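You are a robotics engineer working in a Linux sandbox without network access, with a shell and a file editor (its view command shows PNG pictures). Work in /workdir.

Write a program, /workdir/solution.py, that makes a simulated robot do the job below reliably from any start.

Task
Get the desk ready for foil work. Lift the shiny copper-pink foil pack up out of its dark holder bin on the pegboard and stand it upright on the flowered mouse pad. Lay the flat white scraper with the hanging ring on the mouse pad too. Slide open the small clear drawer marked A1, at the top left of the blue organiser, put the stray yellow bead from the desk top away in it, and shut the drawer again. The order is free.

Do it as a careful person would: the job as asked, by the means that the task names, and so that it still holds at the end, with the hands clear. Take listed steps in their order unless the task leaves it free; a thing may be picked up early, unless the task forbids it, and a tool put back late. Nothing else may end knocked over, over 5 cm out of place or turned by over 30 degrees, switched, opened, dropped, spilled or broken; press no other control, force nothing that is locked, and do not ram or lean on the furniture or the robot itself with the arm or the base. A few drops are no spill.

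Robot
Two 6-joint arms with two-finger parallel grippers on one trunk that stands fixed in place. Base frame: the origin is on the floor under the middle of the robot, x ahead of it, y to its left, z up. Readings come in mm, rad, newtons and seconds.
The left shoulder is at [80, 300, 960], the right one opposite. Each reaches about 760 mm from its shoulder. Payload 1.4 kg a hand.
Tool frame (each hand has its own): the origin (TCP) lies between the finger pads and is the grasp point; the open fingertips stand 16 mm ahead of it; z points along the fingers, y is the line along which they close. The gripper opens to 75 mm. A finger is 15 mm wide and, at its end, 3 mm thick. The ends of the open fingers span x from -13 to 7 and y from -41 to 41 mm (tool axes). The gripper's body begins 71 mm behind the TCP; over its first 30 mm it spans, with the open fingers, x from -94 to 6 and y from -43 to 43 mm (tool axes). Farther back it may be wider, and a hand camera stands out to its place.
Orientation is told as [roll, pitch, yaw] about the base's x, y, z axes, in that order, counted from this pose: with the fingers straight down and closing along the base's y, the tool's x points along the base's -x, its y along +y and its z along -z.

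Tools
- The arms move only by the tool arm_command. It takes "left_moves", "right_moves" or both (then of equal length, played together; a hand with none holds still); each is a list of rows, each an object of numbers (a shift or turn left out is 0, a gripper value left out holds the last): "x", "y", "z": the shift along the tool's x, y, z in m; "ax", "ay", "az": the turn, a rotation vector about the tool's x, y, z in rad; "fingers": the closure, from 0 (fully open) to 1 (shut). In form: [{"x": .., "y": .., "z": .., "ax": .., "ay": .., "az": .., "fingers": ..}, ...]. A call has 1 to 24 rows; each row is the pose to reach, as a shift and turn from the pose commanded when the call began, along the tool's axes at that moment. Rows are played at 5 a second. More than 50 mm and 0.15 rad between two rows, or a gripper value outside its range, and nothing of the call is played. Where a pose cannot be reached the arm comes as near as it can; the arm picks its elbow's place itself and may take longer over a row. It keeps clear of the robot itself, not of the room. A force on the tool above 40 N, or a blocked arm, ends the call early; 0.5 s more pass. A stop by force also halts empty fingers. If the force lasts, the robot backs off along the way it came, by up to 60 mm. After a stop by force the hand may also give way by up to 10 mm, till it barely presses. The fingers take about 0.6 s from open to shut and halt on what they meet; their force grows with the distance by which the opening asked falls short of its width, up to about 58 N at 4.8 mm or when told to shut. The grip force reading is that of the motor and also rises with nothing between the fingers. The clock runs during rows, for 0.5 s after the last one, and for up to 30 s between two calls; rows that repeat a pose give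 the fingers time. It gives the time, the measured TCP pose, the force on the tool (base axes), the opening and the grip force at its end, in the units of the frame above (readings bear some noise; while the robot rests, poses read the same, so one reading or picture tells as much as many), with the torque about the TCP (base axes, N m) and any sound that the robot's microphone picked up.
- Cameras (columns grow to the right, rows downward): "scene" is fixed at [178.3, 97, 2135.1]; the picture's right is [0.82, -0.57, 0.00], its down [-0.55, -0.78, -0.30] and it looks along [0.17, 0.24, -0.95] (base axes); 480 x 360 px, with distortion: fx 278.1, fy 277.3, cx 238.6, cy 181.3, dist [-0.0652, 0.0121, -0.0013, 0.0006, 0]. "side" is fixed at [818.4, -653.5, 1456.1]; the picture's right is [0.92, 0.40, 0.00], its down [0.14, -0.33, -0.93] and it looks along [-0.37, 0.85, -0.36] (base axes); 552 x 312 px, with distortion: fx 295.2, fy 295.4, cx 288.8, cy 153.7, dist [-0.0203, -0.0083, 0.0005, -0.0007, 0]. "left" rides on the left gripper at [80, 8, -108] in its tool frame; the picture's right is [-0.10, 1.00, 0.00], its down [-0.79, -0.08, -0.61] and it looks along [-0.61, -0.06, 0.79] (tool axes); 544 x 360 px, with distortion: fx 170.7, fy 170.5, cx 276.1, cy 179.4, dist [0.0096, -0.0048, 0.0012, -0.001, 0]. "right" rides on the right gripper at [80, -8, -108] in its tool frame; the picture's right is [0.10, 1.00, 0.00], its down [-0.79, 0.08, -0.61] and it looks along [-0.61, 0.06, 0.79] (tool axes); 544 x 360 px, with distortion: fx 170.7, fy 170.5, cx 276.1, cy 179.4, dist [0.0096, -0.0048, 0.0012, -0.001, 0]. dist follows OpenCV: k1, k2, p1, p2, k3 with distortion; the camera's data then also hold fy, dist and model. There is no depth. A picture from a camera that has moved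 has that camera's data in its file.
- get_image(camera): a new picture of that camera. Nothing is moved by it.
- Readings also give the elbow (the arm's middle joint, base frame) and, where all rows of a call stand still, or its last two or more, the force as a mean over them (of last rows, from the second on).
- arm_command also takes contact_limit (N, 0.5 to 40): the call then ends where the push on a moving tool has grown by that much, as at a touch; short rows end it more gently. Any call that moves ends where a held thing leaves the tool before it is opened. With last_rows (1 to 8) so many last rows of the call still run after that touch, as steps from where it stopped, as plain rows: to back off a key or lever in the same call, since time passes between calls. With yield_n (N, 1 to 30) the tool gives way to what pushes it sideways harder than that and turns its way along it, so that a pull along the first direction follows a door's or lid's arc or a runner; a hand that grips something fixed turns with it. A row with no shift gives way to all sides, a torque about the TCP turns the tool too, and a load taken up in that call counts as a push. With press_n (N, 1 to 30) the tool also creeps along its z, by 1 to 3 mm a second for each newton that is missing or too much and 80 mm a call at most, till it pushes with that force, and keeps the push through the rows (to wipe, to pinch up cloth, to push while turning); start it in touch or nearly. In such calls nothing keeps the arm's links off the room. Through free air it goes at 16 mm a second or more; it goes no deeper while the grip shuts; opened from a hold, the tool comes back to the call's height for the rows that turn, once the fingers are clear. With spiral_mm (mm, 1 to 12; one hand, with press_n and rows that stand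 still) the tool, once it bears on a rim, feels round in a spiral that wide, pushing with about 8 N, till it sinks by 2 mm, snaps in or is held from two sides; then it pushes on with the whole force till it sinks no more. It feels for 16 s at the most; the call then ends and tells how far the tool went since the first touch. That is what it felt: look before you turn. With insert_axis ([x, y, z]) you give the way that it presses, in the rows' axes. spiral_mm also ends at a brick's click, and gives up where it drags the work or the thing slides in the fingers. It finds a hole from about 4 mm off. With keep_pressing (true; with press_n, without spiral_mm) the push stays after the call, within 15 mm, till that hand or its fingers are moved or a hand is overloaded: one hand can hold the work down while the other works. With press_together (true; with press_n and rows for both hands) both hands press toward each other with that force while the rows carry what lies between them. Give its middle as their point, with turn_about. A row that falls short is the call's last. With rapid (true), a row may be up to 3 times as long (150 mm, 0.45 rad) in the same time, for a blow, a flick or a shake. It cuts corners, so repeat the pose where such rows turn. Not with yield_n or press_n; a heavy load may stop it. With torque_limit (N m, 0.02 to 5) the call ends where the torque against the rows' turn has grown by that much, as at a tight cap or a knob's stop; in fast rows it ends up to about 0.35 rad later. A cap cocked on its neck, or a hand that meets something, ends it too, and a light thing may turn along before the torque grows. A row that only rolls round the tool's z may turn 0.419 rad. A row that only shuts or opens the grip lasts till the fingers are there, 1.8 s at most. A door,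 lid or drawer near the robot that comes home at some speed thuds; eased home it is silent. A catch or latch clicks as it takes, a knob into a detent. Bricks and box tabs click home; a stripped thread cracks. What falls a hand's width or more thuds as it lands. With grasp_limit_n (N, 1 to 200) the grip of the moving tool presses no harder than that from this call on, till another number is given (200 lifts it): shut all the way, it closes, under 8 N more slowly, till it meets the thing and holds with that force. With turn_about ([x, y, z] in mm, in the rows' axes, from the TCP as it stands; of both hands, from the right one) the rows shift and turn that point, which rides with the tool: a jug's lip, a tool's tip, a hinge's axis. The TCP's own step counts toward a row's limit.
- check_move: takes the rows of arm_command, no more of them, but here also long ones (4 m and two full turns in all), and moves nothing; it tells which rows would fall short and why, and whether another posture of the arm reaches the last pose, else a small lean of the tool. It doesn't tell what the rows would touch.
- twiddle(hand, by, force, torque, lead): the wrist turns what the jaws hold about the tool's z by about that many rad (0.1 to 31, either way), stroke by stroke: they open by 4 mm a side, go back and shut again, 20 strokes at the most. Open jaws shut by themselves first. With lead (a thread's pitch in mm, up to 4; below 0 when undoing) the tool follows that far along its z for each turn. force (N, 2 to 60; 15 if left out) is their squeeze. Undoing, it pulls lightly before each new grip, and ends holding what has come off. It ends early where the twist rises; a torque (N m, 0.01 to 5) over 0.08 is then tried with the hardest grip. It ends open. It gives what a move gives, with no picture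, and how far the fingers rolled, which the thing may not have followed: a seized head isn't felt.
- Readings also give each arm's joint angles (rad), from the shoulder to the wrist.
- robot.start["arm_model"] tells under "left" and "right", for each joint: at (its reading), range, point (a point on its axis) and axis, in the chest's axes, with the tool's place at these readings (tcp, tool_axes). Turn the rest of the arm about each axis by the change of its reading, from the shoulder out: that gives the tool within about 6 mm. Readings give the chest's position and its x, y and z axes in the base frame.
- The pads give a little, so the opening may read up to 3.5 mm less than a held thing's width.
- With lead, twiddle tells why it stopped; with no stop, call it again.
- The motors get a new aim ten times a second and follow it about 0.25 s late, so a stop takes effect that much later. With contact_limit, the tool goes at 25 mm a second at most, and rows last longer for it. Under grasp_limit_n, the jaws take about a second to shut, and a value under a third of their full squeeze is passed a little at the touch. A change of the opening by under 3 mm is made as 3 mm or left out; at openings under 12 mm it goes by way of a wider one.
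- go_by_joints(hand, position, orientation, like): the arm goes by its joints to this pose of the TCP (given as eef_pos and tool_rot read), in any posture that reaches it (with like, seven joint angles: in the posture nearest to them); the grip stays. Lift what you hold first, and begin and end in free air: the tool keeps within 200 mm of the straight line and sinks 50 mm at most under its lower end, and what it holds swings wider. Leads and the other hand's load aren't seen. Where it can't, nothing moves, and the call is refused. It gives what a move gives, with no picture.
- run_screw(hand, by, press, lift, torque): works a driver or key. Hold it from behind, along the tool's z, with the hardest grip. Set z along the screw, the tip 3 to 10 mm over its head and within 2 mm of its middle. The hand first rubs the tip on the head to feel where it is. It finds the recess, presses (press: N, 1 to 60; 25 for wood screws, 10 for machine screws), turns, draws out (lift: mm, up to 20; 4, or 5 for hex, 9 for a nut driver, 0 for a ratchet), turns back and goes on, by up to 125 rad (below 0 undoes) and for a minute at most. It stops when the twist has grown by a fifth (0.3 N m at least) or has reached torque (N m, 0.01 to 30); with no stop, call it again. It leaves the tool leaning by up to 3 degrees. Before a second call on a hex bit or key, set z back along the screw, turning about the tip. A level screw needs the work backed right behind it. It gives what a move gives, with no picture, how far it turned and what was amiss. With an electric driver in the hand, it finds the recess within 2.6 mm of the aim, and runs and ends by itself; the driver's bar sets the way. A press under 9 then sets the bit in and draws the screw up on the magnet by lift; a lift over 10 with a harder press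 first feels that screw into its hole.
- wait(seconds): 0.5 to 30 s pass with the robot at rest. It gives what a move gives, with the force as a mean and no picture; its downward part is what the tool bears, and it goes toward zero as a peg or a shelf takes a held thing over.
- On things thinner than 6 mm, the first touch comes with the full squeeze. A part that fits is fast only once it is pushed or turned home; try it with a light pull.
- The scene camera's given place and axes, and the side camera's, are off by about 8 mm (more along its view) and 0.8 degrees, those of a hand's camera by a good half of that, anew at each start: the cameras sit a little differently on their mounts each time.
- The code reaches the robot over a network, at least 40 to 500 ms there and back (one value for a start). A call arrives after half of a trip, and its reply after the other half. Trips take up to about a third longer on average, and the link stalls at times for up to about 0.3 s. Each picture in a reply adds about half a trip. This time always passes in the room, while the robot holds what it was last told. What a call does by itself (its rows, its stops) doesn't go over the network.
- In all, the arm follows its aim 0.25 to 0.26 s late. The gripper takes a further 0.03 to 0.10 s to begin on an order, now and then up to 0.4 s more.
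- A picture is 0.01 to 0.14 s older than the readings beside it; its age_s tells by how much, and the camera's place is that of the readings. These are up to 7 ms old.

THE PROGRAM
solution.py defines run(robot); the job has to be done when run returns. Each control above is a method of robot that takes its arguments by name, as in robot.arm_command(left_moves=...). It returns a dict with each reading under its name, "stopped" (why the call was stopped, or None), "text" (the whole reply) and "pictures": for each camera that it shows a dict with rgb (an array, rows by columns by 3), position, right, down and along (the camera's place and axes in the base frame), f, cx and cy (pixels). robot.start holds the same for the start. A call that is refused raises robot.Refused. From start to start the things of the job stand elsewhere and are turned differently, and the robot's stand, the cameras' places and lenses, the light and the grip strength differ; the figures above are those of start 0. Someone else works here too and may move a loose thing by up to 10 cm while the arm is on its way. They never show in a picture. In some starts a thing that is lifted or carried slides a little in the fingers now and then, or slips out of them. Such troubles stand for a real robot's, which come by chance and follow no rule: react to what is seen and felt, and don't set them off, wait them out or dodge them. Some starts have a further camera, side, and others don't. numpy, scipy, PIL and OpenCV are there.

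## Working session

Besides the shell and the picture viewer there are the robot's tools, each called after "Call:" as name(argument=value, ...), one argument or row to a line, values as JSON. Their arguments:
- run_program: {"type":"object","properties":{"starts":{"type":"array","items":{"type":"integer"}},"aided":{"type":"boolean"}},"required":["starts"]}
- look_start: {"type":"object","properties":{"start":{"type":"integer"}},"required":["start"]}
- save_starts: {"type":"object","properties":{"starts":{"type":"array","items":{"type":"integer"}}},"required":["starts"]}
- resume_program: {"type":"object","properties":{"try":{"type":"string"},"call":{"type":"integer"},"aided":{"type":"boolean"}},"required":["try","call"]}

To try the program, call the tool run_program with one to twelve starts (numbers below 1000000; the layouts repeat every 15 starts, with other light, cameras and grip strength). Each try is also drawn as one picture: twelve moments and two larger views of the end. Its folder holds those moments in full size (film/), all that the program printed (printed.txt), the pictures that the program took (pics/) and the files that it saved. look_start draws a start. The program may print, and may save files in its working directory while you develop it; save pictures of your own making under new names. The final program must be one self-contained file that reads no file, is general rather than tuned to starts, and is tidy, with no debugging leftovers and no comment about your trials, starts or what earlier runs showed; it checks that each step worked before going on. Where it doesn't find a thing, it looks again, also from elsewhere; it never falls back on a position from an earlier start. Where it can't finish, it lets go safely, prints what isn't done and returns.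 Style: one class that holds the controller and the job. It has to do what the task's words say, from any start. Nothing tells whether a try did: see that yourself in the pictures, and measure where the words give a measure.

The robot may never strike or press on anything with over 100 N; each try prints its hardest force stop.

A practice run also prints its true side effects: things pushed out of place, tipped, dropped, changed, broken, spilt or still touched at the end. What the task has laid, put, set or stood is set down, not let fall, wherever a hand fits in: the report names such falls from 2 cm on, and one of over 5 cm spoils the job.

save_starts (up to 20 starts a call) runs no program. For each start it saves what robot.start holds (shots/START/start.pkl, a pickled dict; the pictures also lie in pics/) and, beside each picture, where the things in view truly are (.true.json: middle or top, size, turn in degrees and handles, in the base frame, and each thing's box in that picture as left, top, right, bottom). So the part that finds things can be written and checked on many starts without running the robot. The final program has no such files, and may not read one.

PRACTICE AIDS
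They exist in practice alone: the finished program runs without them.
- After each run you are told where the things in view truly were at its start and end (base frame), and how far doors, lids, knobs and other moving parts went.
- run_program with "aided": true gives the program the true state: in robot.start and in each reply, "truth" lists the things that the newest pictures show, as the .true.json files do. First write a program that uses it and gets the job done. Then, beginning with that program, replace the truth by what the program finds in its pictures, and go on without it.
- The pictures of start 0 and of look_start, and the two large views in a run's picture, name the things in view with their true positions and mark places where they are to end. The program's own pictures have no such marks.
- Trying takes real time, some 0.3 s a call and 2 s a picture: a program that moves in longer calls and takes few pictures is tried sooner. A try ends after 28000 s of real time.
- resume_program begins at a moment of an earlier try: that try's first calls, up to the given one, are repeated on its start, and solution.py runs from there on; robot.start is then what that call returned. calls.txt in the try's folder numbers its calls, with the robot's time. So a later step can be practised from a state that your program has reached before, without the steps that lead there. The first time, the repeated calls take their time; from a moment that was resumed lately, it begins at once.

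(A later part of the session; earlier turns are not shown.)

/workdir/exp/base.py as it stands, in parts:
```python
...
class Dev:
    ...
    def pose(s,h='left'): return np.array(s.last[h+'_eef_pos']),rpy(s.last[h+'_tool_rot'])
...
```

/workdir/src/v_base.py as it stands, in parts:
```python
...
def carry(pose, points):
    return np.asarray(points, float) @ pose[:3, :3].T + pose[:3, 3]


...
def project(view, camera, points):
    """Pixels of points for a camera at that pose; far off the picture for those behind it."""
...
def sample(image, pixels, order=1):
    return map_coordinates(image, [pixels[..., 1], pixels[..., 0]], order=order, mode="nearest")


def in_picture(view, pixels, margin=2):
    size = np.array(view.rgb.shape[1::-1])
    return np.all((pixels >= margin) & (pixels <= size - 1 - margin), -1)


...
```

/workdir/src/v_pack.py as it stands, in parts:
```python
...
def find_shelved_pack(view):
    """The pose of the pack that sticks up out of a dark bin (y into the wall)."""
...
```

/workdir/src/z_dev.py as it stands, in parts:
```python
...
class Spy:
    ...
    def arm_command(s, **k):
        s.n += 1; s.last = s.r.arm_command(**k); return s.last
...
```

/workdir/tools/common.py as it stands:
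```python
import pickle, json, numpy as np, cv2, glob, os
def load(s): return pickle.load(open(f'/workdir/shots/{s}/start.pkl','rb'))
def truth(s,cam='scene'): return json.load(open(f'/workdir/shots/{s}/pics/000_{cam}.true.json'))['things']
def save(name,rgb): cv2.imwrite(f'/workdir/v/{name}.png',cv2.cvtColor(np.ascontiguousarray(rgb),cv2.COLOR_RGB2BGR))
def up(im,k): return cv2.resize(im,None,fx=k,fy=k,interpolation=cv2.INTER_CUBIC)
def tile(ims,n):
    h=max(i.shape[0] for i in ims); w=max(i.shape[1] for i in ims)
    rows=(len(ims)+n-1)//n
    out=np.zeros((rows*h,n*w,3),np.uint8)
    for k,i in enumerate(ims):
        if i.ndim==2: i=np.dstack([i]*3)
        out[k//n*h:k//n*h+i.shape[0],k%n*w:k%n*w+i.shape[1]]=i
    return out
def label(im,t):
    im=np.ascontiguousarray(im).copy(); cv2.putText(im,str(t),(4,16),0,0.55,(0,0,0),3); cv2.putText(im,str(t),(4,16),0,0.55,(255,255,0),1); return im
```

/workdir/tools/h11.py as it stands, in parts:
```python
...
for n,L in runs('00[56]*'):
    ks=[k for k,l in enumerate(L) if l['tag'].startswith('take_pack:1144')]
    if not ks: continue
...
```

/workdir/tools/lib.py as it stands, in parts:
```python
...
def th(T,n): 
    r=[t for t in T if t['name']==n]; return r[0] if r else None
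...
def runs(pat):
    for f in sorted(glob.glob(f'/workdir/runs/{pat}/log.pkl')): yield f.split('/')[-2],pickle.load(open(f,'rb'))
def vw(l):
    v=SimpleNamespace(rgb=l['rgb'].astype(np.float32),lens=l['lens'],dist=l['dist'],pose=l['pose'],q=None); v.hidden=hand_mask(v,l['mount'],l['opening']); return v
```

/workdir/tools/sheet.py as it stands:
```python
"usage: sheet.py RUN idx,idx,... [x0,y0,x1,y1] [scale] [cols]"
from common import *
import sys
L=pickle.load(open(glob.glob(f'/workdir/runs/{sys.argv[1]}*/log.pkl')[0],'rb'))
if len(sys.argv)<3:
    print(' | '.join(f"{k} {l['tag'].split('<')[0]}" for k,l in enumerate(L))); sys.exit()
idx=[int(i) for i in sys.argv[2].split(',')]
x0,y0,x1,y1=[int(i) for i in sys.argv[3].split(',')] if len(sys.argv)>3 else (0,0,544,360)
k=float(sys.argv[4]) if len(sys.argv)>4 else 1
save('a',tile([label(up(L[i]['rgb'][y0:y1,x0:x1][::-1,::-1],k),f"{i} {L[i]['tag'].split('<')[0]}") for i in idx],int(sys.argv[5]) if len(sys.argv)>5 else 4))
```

```bash
cd /workdir; cat > exp/e5.py <<'E'

def run(robot):
    d=Dev(robot)
    p,R=d.pose()
    if p[2]<800 or p[0]>640:
        ax=R.T@[0,0,-1.]; n=3
    else:
        ax=R.T@[np.cos(.5),np.sin(.5),0]; n=8
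    print(p)
    for k in range(4):
        try:
            r=robot.arm_command(left_moves=[{}]*6,press_n=n,insert_axis=ax.tolist())
        except robot.Refused as e:
            print('REF',e); return
        print(r['clock'],r['left_eef_pos'],r['left_contact_force'],r['stopped'],r['left_width'])
        if k==0: print(r['text'][:700])
    r=robot.arm_command(left_moves=[{}]*3)
    print(r['clock'],r['left_eef_pos'],r['left_contact_force'],r['stopped'])
    up=-ax*0.03
    r=robot.arm_command(left_moves=[dict(x=up[0],y=up[1],z=up[2])]*3)
    print(r['clock'],r['left_eef_pos'],r['left_contact_force'],r['stopped'])
E
cat exp/base.py exp/e5.py > solution.py
```

```text
(no output)
```

Call:
resume_program(
  try="006_start5",
  call=51,
)

```text
start 5: the program ran to its end; ended at 72 s after 6 calls; force stops 0; side effects: none; picture: runs/008_start5/film.png
truly, at the start (base frame, mm): foil flake pack middle [462.0, 658.0, 1244.0], turned -45.0 degrees; mouse pad middle [608.0, -133.0, 736.0], turned 124.0 degrees; scraper middle [503.0, 220.0, 739.0], turned -45.0 degrees; bead organiser drawer middle [731.0, 283.0, 907.0], slid to 0.0 (shut 0.0, open 101.0); chunky bead middle [461.0, 52.0, 743.0], turned -146.0 degrees; bead organiser top row first drawer top [732.0, 284.0, 897.0], turned -61.0 degrees; two-way radio volume knob middle [585.0, 499.0, 883.0], turned to 0.0 degrees (shut 0.0, open 120.0); two-way radio middle [625.0, 453.0, 872.0], turned -49.0 degrees; two-way radio middle [577.0, 509.0, 872.0], turned -49.0 degrees; two-way radio talk button middle [558.0, 530.0, 837.0], slid to -0.0 (shut 0.0, open 3.0); two-way radio volume knob middle [536.0, 556.0, 883.0], turned to 0.0 degrees (shut 0.0, open 120.0); two-way radio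 middle [675.0, 396.0, 872.0], turned -49.0 degrees; radio charger middle [601.0, 481.0, 757.0], turned -49.0 degrees; two-way radio middle [528.0, 565.0, 872.0], turned -49.0 degrees; two-way radio talk button middle [509.0, 586.0, 837.0], slid to -0.0 (shut 0.0, open 3.0); hand cream tube middle [695.0, 260.0, 1000.0], turned -61.0 degrees
truly, at the end (base frame, mm): foil flake pack middle [462.0, 658.0, 1244.0], turned -45.0 degrees; mouse pad middle [608.0, -133.0, 736.0], turned 124.0 degrees; scraper middle [503.0, 220.0, 739.0], turned -45.0 degrees; bead organiser drawer middle [655.0, 241.0, 907.0], slid to 87.1 (shut 0.0, open 101.0); chunky bead middle [461.0, 52.0, 743.0], turned -146.0 degrees; bead organiser top row first drawer top [656.0, 242.0, 897.0], turned -61.0 degrees; bead organiser drawer middle [768.0, 216.0, 760.0], slid to 0.0 (shut 0.0, open 101.0); bead organiser drawer middle [768.0, 216.0, 809.0], slid to 0.0 (shut 0.0, open 101.0); bead organiser drawer middle [731.0, 283.0, 760.0], slid to 0.0 (shut 0.0, open 101.0); spray glue can middle [757.0, -325.0, 870.0], turned -45.0 degrees; bead organiser drawer middle [731.0, 283.0, 809.0], slid to 0.0 (shut 0.0, open 101.0); bead organiser drawer middle [805.0, 149.0, 760.0], slid to 0.0 (shut 0.0, open 101.0); bead organiser drawer middle [768.0, 216.0, 858.0], slid to 0.0 (shut 0.0, open 101.0); bead organiser drawer middle [805.0, 149.0, 809.0], slid to 0.0 (shut 0.0, open 101.0); bead organiser drawer middle [731.0, 283.0, 858.0], slid to 0.0 (shut 0.0, open 101.0); bead organiser drawer middle [805.0, 149.0, 858.0], slid to 0.0 (shut 0.0, open 101.0)
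truly, parts that move: bead organiser drawer slides from 0 (shut) to 101 (open) mm: 0 at the start, 0 to 87.1 on the way, 0 at the end; two-way radio volume knob turns from 0 (shut) to 120 (open) degrees: 0 at the start, 0 to 0 on the way, 0 at the end; two-way radio talk button slides from 0 (shut) to 3 (open) mm: -0 at the start, -0 to -0 on the way, -0 at the end; two-way radio volume knob turns from 0 (shut) to 120 (open) degrees: 0 at the start, 0 to 0 on the way, 0 at the end
[459.1  48.5 779. ]
64.3 [458.6, 48.3, 762.4] [1.4, -0.5, 1.1] None 46.8
clock: 64.3
left_eef_pos: [458.6, 48.3, 762.4]
left_tool_rot: [-0.01, -0.283, -0.592]
left_contact_force: [1.4, -0.5, 1.1]
left_mean force: [-0.67, 0.77, 2.61]
left_torque: [0.04, 0.04, 0.0]
left_width: 46.8
left_grip_force: 0.0
left_joint angles: [0.559, 0.89, 0.0, 1.417, 0.552, 1.55, -0.031]
left_elbow: [250.9, 180.9, 1126.1]
right_eef_pos: [398.8, -299.7, 884.5]
right_tool_rot: [-0.009, -0.007, 0.011]
right_contact_force: [-0.8, 0.3, -0.6]
right_mean force: [-0.18, -0.11, 0.13]
right_torque: [0.04, -0.02, -0.02]
right_width: 75.0
right_grip_force: 0.1
right_joint angles: [0.005, 0.468, 0.0, 1.627, 1.04, 1.58, -0.003]
right_elbow: [199.0, -299.0, 1196.0]
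left joints allow a turn about the 
66.1 [458.8, 48.2, 753.6] [-0.1, 1.6, 5.4] None 46.8
68.0 [458.9, 48.4, 753.4] [-0.9, 0.2, 5.7] None 46.8
69.8 [458.6, 48.0, 753.3] [0.1, 0.9, 6.9] None 46.8
71.0 [458.7, 48.2, 753.4] [-1.1, 1.2, 7.0] None
72.2 [451.6, 52.7, 756.4] [-0.3, 1.0, -2.5] None
```

Call:
resume_program(
  try="006_start5",
  call=83,
)

```text
start 5: the program ran to its end; ended at 114 s after 6 calls; force stops 0; side effects: none; picture: runs/009_start5/film.png
truly, at the start (base frame, mm): foil flake pack middle [462.0, 658.0, 1244.0], turned -45.0 degrees; mouse pad middle [608.0, -133.0, 736.0], turned 124.0 degrees; scraper middle [503.0, 220.0, 739.0], turned -45.0 degrees; bead organiser drawer middle [731.0, 283.0, 907.0], slid to 0.0 (shut 0.0, open 101.0); chunky bead middle [461.0, 52.0, 743.0], turned -146.0 degrees; bead organiser top row first drawer top [732.0, 284.0, 897.0], turned -61.0 degrees; two-way radio volume knob middle [585.0, 499.0, 883.0], turned to 0.0 degrees (shut 0.0, open 120.0); two-way radio middle [625.0, 453.0, 872.0], turned -49.0 degrees; two-way radio middle [577.0, 509.0, 872.0], turned -49.0 degrees; two-way radio talk button middle [558.0, 530.0, 837.0], slid to -0.0 (shut 0.0, open 3.0); two-way radio volume knob middle [536.0, 556.0, 883.0], turned to 0.0 degrees (shut 0.0, open 120.0); two-way radio middle [675.0, 396.0, 872.0], turned -49.0 degrees; radio charger middle [601.0, 481.0, 757.0], turned -49.0 degrees; two-way radio middle [528.0, 565.0, 872.0], turned -49.0 degrees; two-way radio talk button middle [509.0, 586.0, 837.0], slid to -0.0 (shut 0.0, open 3.0); hand cream tube middle [695.0, 260.0, 1000.0], turned -61.0 degrees
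truly, at the end (base frame, mm): foil flake pack middle [462.0, 658.0, 1244.0], turned -45.0 degrees; mouse pad middle [608.0, -133.0, 736.0], turned 124.0 degrees; scraper middle [503.0, 220.0, 739.0], turned -45.0 degrees; bead organiser drawer middle [723.0, 279.0, 907.0], slid to 8.5 (shut 0.0, open 101.0); chunky bead middle [718.0, 273.0, 907.0], turned -91.0 degrees; bead organiser top row first drawer top [725.0, 280.0, 897.0], turned -61.0 degrees; bead organiser drawer middle [731.0, 283.0, 858.0], slid to 0.0 (shut 0.0, open 101.0); bead organiser drawer middle [731.0, 283.0, 809.0], slid to 0.0 (shut 0.0, open 101.0); bead organiser drawer middle [768.0, 216.0, 858.0], slid to 0.0 (shut 0.0, open 101.0); bead organiser drawer middle [768.0, 216.0, 907.0], slid to 0.0 (shut 0.0, open 101.0); hand cream tube middle [695.0, 260.0, 1000.0], turned -61.0 degrees; bead organiser drawer middle [768.0, 216.0, 809.0], slid to 0.0 (shut 0.0, open 101.0); bead organiser drawer middle [731.0, 283.0, 760.0], slid to 0.0 (shut 0.0, open 101.0); bead organiser drawer middle [768.0, 216.0, 760.0], slid to 0.0 (shut 0.0, open 101.0); two-way radio middle [675.0, 396.0, 872.0], turned -49.0 degrees; bead organiser drawer middle [805.0, 149.0, 858.0], slid to 0.0 (shut 0.0, open 101.0)
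truly, parts that move: bead organiser drawer slides from 0 (shut) to 101 (open) mm: 0 at the start, 0 to 87.1 on the way, 0 at the end; two-way radio volume knob turns from 0 (shut) to 120 (open) degrees: 0 at the start, 0 to 0 on the way, 0 at the end; two-way radio talk button slides from 0 (shut) to 3 (open) mm: -0 at the start, -0 to -0 on the way, -0 at the end; two-way radio volume knob turns from 0 (shut) to 120 (open) degrees: 0 at the start, 0 to 0 on the way, 0 at the end
[641.9 232.8 911.5]
106.3 [645.8, 232.5, 900.9] [-6.6, -1.3, 2.3] None 37.9
clock: 106.3
left_eef_pos: [645.8, 232.5, 900.9]
left_tool_rot: [0.025, -1.129, 0.441]
left_contact_force: [-6.6, -1.3, 2.3]
left_mean force: [-5.17, -2.01, 2.73]
left_torque: [-0.02, 0.04, 0.04]
left_width: 37.9
left_grip_force: 0.1
left_joint angles: [0.265, 0.723, 0.0, 1.525, -0.11, 2.22, 0.356]
left_elbow: [247.8, 249.1, 1157.9]
right_eef_pos: [398.9, -299.7, 884.5]
right_tool_rot: [-0.009, -0.007, 0.011]
right_contact_force: [-0.6, -0.5, 0.5]
right_mean force: [0.09, -0.15, -0.16]
right_torque: [-0.01, 0.01, -0.01]
right_width: 75.0
right_grip_force: 0.1
right_joint angles: [0.005, 0.468, 0.0, 1.627, 1.04, 1.58, -0.003]
right_elbow: [199.0, -299.0, 1196.0]
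left joints allow a turn about
108.1 [651.7, 235.9, 895.0] [-2.1, -2.1, 1.4] None 37.9
109.9 [655.3, 238.5, 887.4] [0.4, -0.5, 0.9] None 37.9
111.7 [656.5, 240.3, 870.2] [-4.5, 1.7, 3.1] None 37.9
113.0 [656.5, 240.7, 870.3] [-0.8, -0.9, 2.4] None
114.2 [649.4, 242.7, 876.3] [-0.2, 0.3, -2.5] None
```

Call:
resume_program(
  try="006_start5",
  call=151,
)

```text
start 5: the program ran to its end; ended at 207 s after 6 calls; force stops 0; side effects: foil pack is still touched; picture: runs/010_start5/film.png
truly, at the start (base frame, mm): foil flake pack middle [462.0, 658.0, 1244.0], turned -45.0 degrees; mouse pad middle [608.0, -133.0, 736.0], turned 124.0 degrees; scraper middle [503.0, 220.0, 739.0], turned -45.0 degrees; bead organiser drawer middle [731.0, 283.0, 907.0], slid to 0.0 (shut 0.0, open 101.0); chunky bead middle [461.0, 52.0, 743.0], turned -146.0 degrees; bead organiser top row first drawer top [732.0, 284.0, 897.0], turned -61.0 degrees; two-way radio volume knob middle [585.0, 499.0, 883.0], turned to 0.0 degrees (shut 0.0, open 120.0); two-way radio middle [625.0, 453.0, 872.0], turned -49.0 degrees; two-way radio middle [577.0, 509.0, 872.0], turned -49.0 degrees; two-way radio talk button middle [558.0, 530.0, 837.0], slid to -0.0 (shut 0.0, open 3.0); two-way radio volume knob middle [536.0, 556.0, 883.0], turned to 0.0 degrees (shut 0.0, open 120.0); two-way radio middle [675.0, 396.0, 872.0], turned -49.0 degrees; radio charger middle [601.0, 481.0, 757.0], turned -49.0 degrees; two-way radio middle [528.0, 565.0, 872.0], turned -49.0 degrees; two-way radio talk button middle [509.0, 586.0, 837.0], slid to -0.0 (shut 0.0, open 3.0); hand cream tube middle [695.0, 260.0, 1000.0], turned -61.0 degrees
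truly, at the end (base frame, mm): foil flake pack middle [658.0, -174.0, 804.0], turned -149.0 degrees; mouse pad middle [608.0, -133.0, 736.0], turned 124.0 degrees; scraper middle [548.0, -126.0, 742.0], turned -146.0 degrees; bead organiser drawer middle [727.0, 281.0, 907.0], slid to 4.7 (shut 0.0, open 101.0); bead organiser top row first drawer top [728.0, 281.0, 897.0], turned -61.0 degrees; spray glue can middle [757.0, -325.0, 870.0], turned -45.0 degrees; apple paperweight middle [852.0, -126.0, 765.0], turned -45.0 degrees; paper folder middle [873.0, -214.0, 809.0], turned -38.0 degrees; folder cup middle [873.0, -237.0, 785.0], turned -45.0 degrees; paper folder middle [887.0, -223.0, 806.0], turned -45.0 degrees; paper folder middle [896.0, -238.0, 809.0], turned -49.0 degrees; card reader middle [847.0, -8.0, 961.0], turned -61.0 degrees; sealed snap tub middle [803.0, -400.0, 834.0], turned -48.0 degrees; sealed snap tub middle [803.0, -400.0, 768.0], turned -43.0 degrees; bead organiser drawer middle [879.0, 16.0, 858.0], slid to 0.0 (shut 0.0, open 101.0); bead organiser drawer middle [879.0, 16.0, 809.0], slid to 0.0 (shut 0.0, open 101.0)
truly, parts that move: bead organiser drawer slides from 0 (shut) to 101 (open) mm: 0 at the start, 0 to 18.2 on the way, 0 at the end; two-way radio volume knob turns from 0 (shut) to 120 (open) degrees: 0 at the start, 0 to 0 on the way, 0 at the end; two-way radio talk button slides from 0 (shut) to 3 (open) mm: -0 at the start, -0 to -0 on the way, -0 at the end; two-way radio volume knob turns from 0 (shut) to 120 (open) degrees: 0 at the start, 0 to 0 on the way, 0 at the end; two-way radio volume knob turns from 0 (shut) to 120 (open) degrees: 0 at the start, 0 to 0 on the way, 0 at the end; two-way radio volume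 knob turns from 0 (shut) to 120 (open) degrees: 0 at the start, 0 to 0 on the way, 0 at the end; two-way radio volume knob turns from 0 (shut) to 120 (open) degrees: 0 at the start, 0 to 0 on the way, 0 at the end
[ 648.5 -161.3  877.4]
199.4 [649.8, -162.3, 865.4] [-2.4, 0.9, 1.0] None 58.8
clock: 199.4
left_eef_pos: [649.8, -162.3, 865.4]
left_tool_rot: [0.033, -1.415, -1.07]
left_contact_force: [-2.4, 0.9, 1.0]
left_mean force: [-7.48, 4.76, 2.49]
left_torque: [0.01, 0.08, 0.03]
left_width: 58.8
left_grip_force: 8.5
left_joint angles: [0.571, 1.48, 0.0, 0.476, -0.213, 1.11, -0.084]
left_elbow: [298.2, 146.9, 983.9]
right_eef_pos: [399.0, -299.6, 884.5]
right_tool_rot: [-0.009, -0.007, 0.009]
right_contact_force: [-0.4, 0.1, -0.2]
right_mean force: [-0.26, 0.1, 0.2]
right_torque: [0.01, -0.02, 0.01]
right_width: 75.0
right_grip_force: 0.2
right_joint angles: [0.005, 0.468, 0.0, 1.627, 1.04, 1.58, -0.003]
right_elbow: [199.0, -299.0, 1196.0]
left joints allow a turn about the t
201.3 [651.0, -165.1, 859.9] [-1.1, 0.4, 2.8] None 58.8
203.1 [653.1, -167.9, 858.9] [2.1, -1.6, 2.3] None 58.8
204.9 [654.1, -169.4, 857.9] [-0.6, 0.3, 4.0] None 58.8
206.1 [654.4, -169.2, 858.3] [-0.5, -0.1, 3.3] None
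207.3 [652.5, -166.6, 859.7] [3.1, -2.6, -1.8] None
```

```bash
cd /workdir/tools; python sheet.py 006_start5 33,34,38,41,42,43 120,60,424,360 1.6 3
```

```text
(no output)
```

View /workdir/v/a.png

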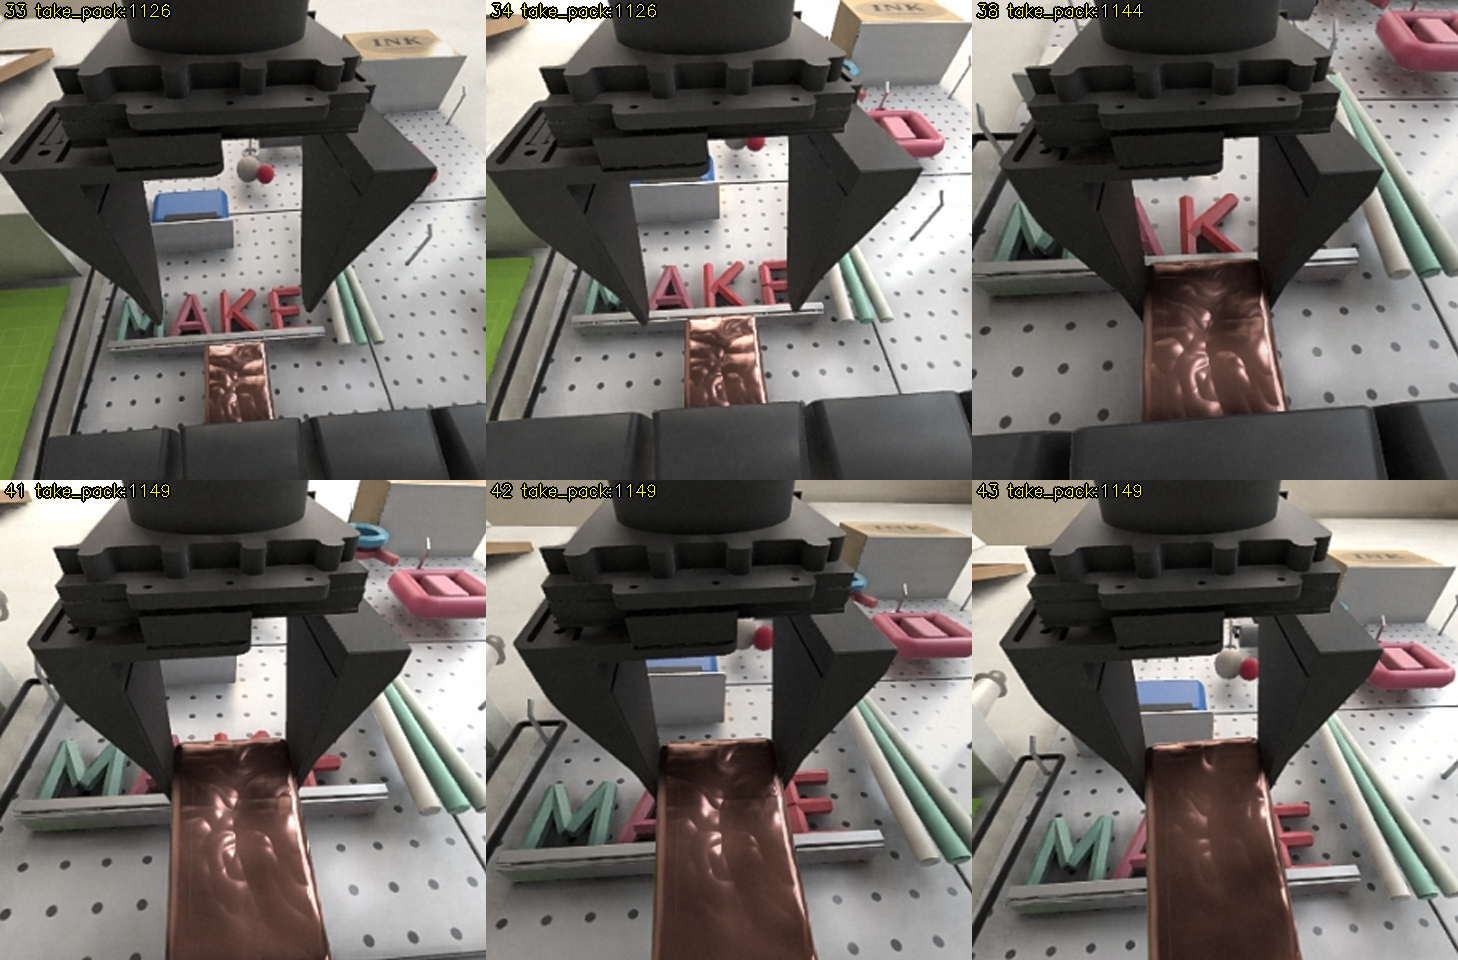

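```bash
cd /workdir/tools; cat > i1.py <<'E'
from lib import *
import sys
for n,L in runs('00[56]*'):
    ks=[k for k,l in enumerate(L) if l['tag'].startswith('take_pack:1144')]
    if not ks: continue
    k0=ks[0]; p=find_shelved_pack(vw(L[k0-3])); T=th(L[k0-3]['truth'],'foil flake pack')
    print(n,p[:3,3],T['middle'],T.get('turn'))
    views=[vw(L[k]) for k in (k0-5,k0-4,k0-3,k0-2,k0-1,k0+3,k0+4,k0+5,k0+6)]
    def cost(xs,y,zs,vs):
        P=carry(p,[[ (x,y,z) for x in xs] for z in zs]); S=[]
        for v in vs:
            px=project(v,v.pose,P); ok=in_picture(v,px)&(sample(v.hidden*1.,px)<.1)
            if ok.mean()>.9:
                s=sample(np.log(v.rgb.mean(2)+10),px).mean(1); s=s-s.mean(); S.append(s/np.linalg.norm(s))
        return (np.linalg.norm(np.mean(S,0)),len(S),np.mean(S,0)) if len(S)>2 else (0,0,None)
    for name,xs,zr,vs in (('ledge',np.arange(-80,-60,2.),(70,130),views),('rim',np.arange(-15,15,2.),(-40,20),views[:5])):
        best=max(((cost(xs,y,np.arange(z-10,z+10,.5),vs),y,z) for y in np.arange(-60,60,2) for z in np.arange(*zr,5)),key=lambda t:t[0][0]*(t[0][2] is not None and np.abs(np.diff(t[0][2])[12:28]).max()>.03))
        g=np.diff(best[0][2]); print('  ',name,'y',best[1],'z',best[2],round(best[0][0],3),best[0][1],'edges',best[2]-10+.5*g.argmin(),best[2]-10+.5*g.argmax())
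    if n.endswith('t5'):
        ims=[]
        for y in (-40,-30,-20,10,20,30,40,50):
            row=[]
            for v in views:
                P=carry(p,[[ (x,y,z) for x in np.arange(-80,-60,1.)] for z in np.arange(180,-70,-.5)])
                row.append(cv2.remap(v.rgb,project(v,v.pose,P).astype(np.float32),None,cv2.INTER_LINEAR))
            im=np.hstack(row+[row[0][:,:6]*0]).astype(np.uint8)
            for z in range(-60,180,20): cv2.putText(im,str(z),(0,(180-z)*2),0,.35,(255,0,0),1); im[(180-z)*2,:30]=255,0,0
            ims.append(label(im,y))
        save('a',tile(ims,8))
E
python i1.py
```

```text
Traceback (most recent call last):
  File "/workdir/tools/i1.py", line 7, in <module>
    print(n,p[:3,3],T['middle'],T.get('turn'))
                    ~^^^^^^^^^^
KeyError: 'middle'
```

View /workdir/v/a.png

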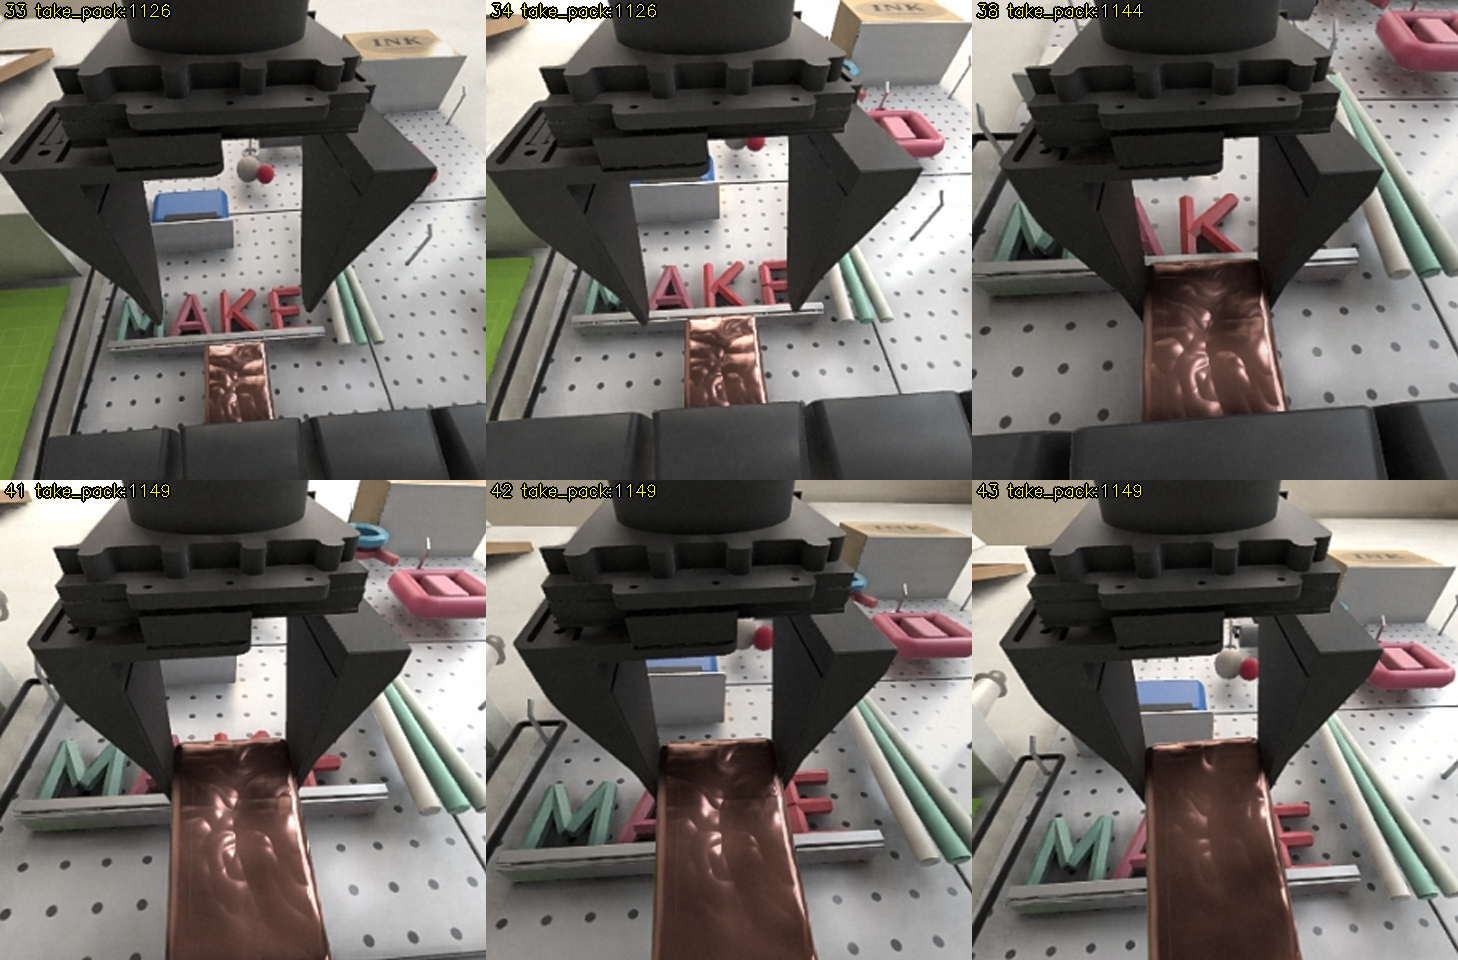

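```bash
cd /workdir/tools; sed -i "s/print(n,p\[:3,3\],T\['middle'\],T.get('turn'))/print(n,p[:3,3],{k:x for k,x in T.items() if k not in('name','box','boxes')} if n[-1]=='0' else '')/" i1.py; python i1.py
```

```text
005_start0 [ 383.2  650.8 1246.2] {'centre': [391.0, 658.0, 1244.0], 'size': [60.0, 25.0, 130.0], 'yaw': -45.0, 'tilt': 0, 'foot_top_z': [1179.0, 1309.0]}
   ledge y 20 z 90 0.99 4 edges 86.5 80.0
   rim y -60 z -40 0.997 3 edges -44.5 -39.5
006_start13 [ 398.8  624.8 1244. ] 
   ledge y 28 z 90 0.994 4 edges 86.0 80.0
   rim y -16 z -25 0.975 5 edges -32.0 -25.0
006_start3 [ 399.1  585.7 1236.4] 
   ledge y 34 z 125 0.996 3 edges 122.5 128.5
   rim y -26 z -40 0.989 5 edges -47.0 -40.0
006_start5 [ 459.6  658.2 1241.6] 
   ledge y 30 z 125 0.989 3 edges 121.0 125.5
   rim y -26 z -40 0.994 4 edges -44.0 -39.0
```

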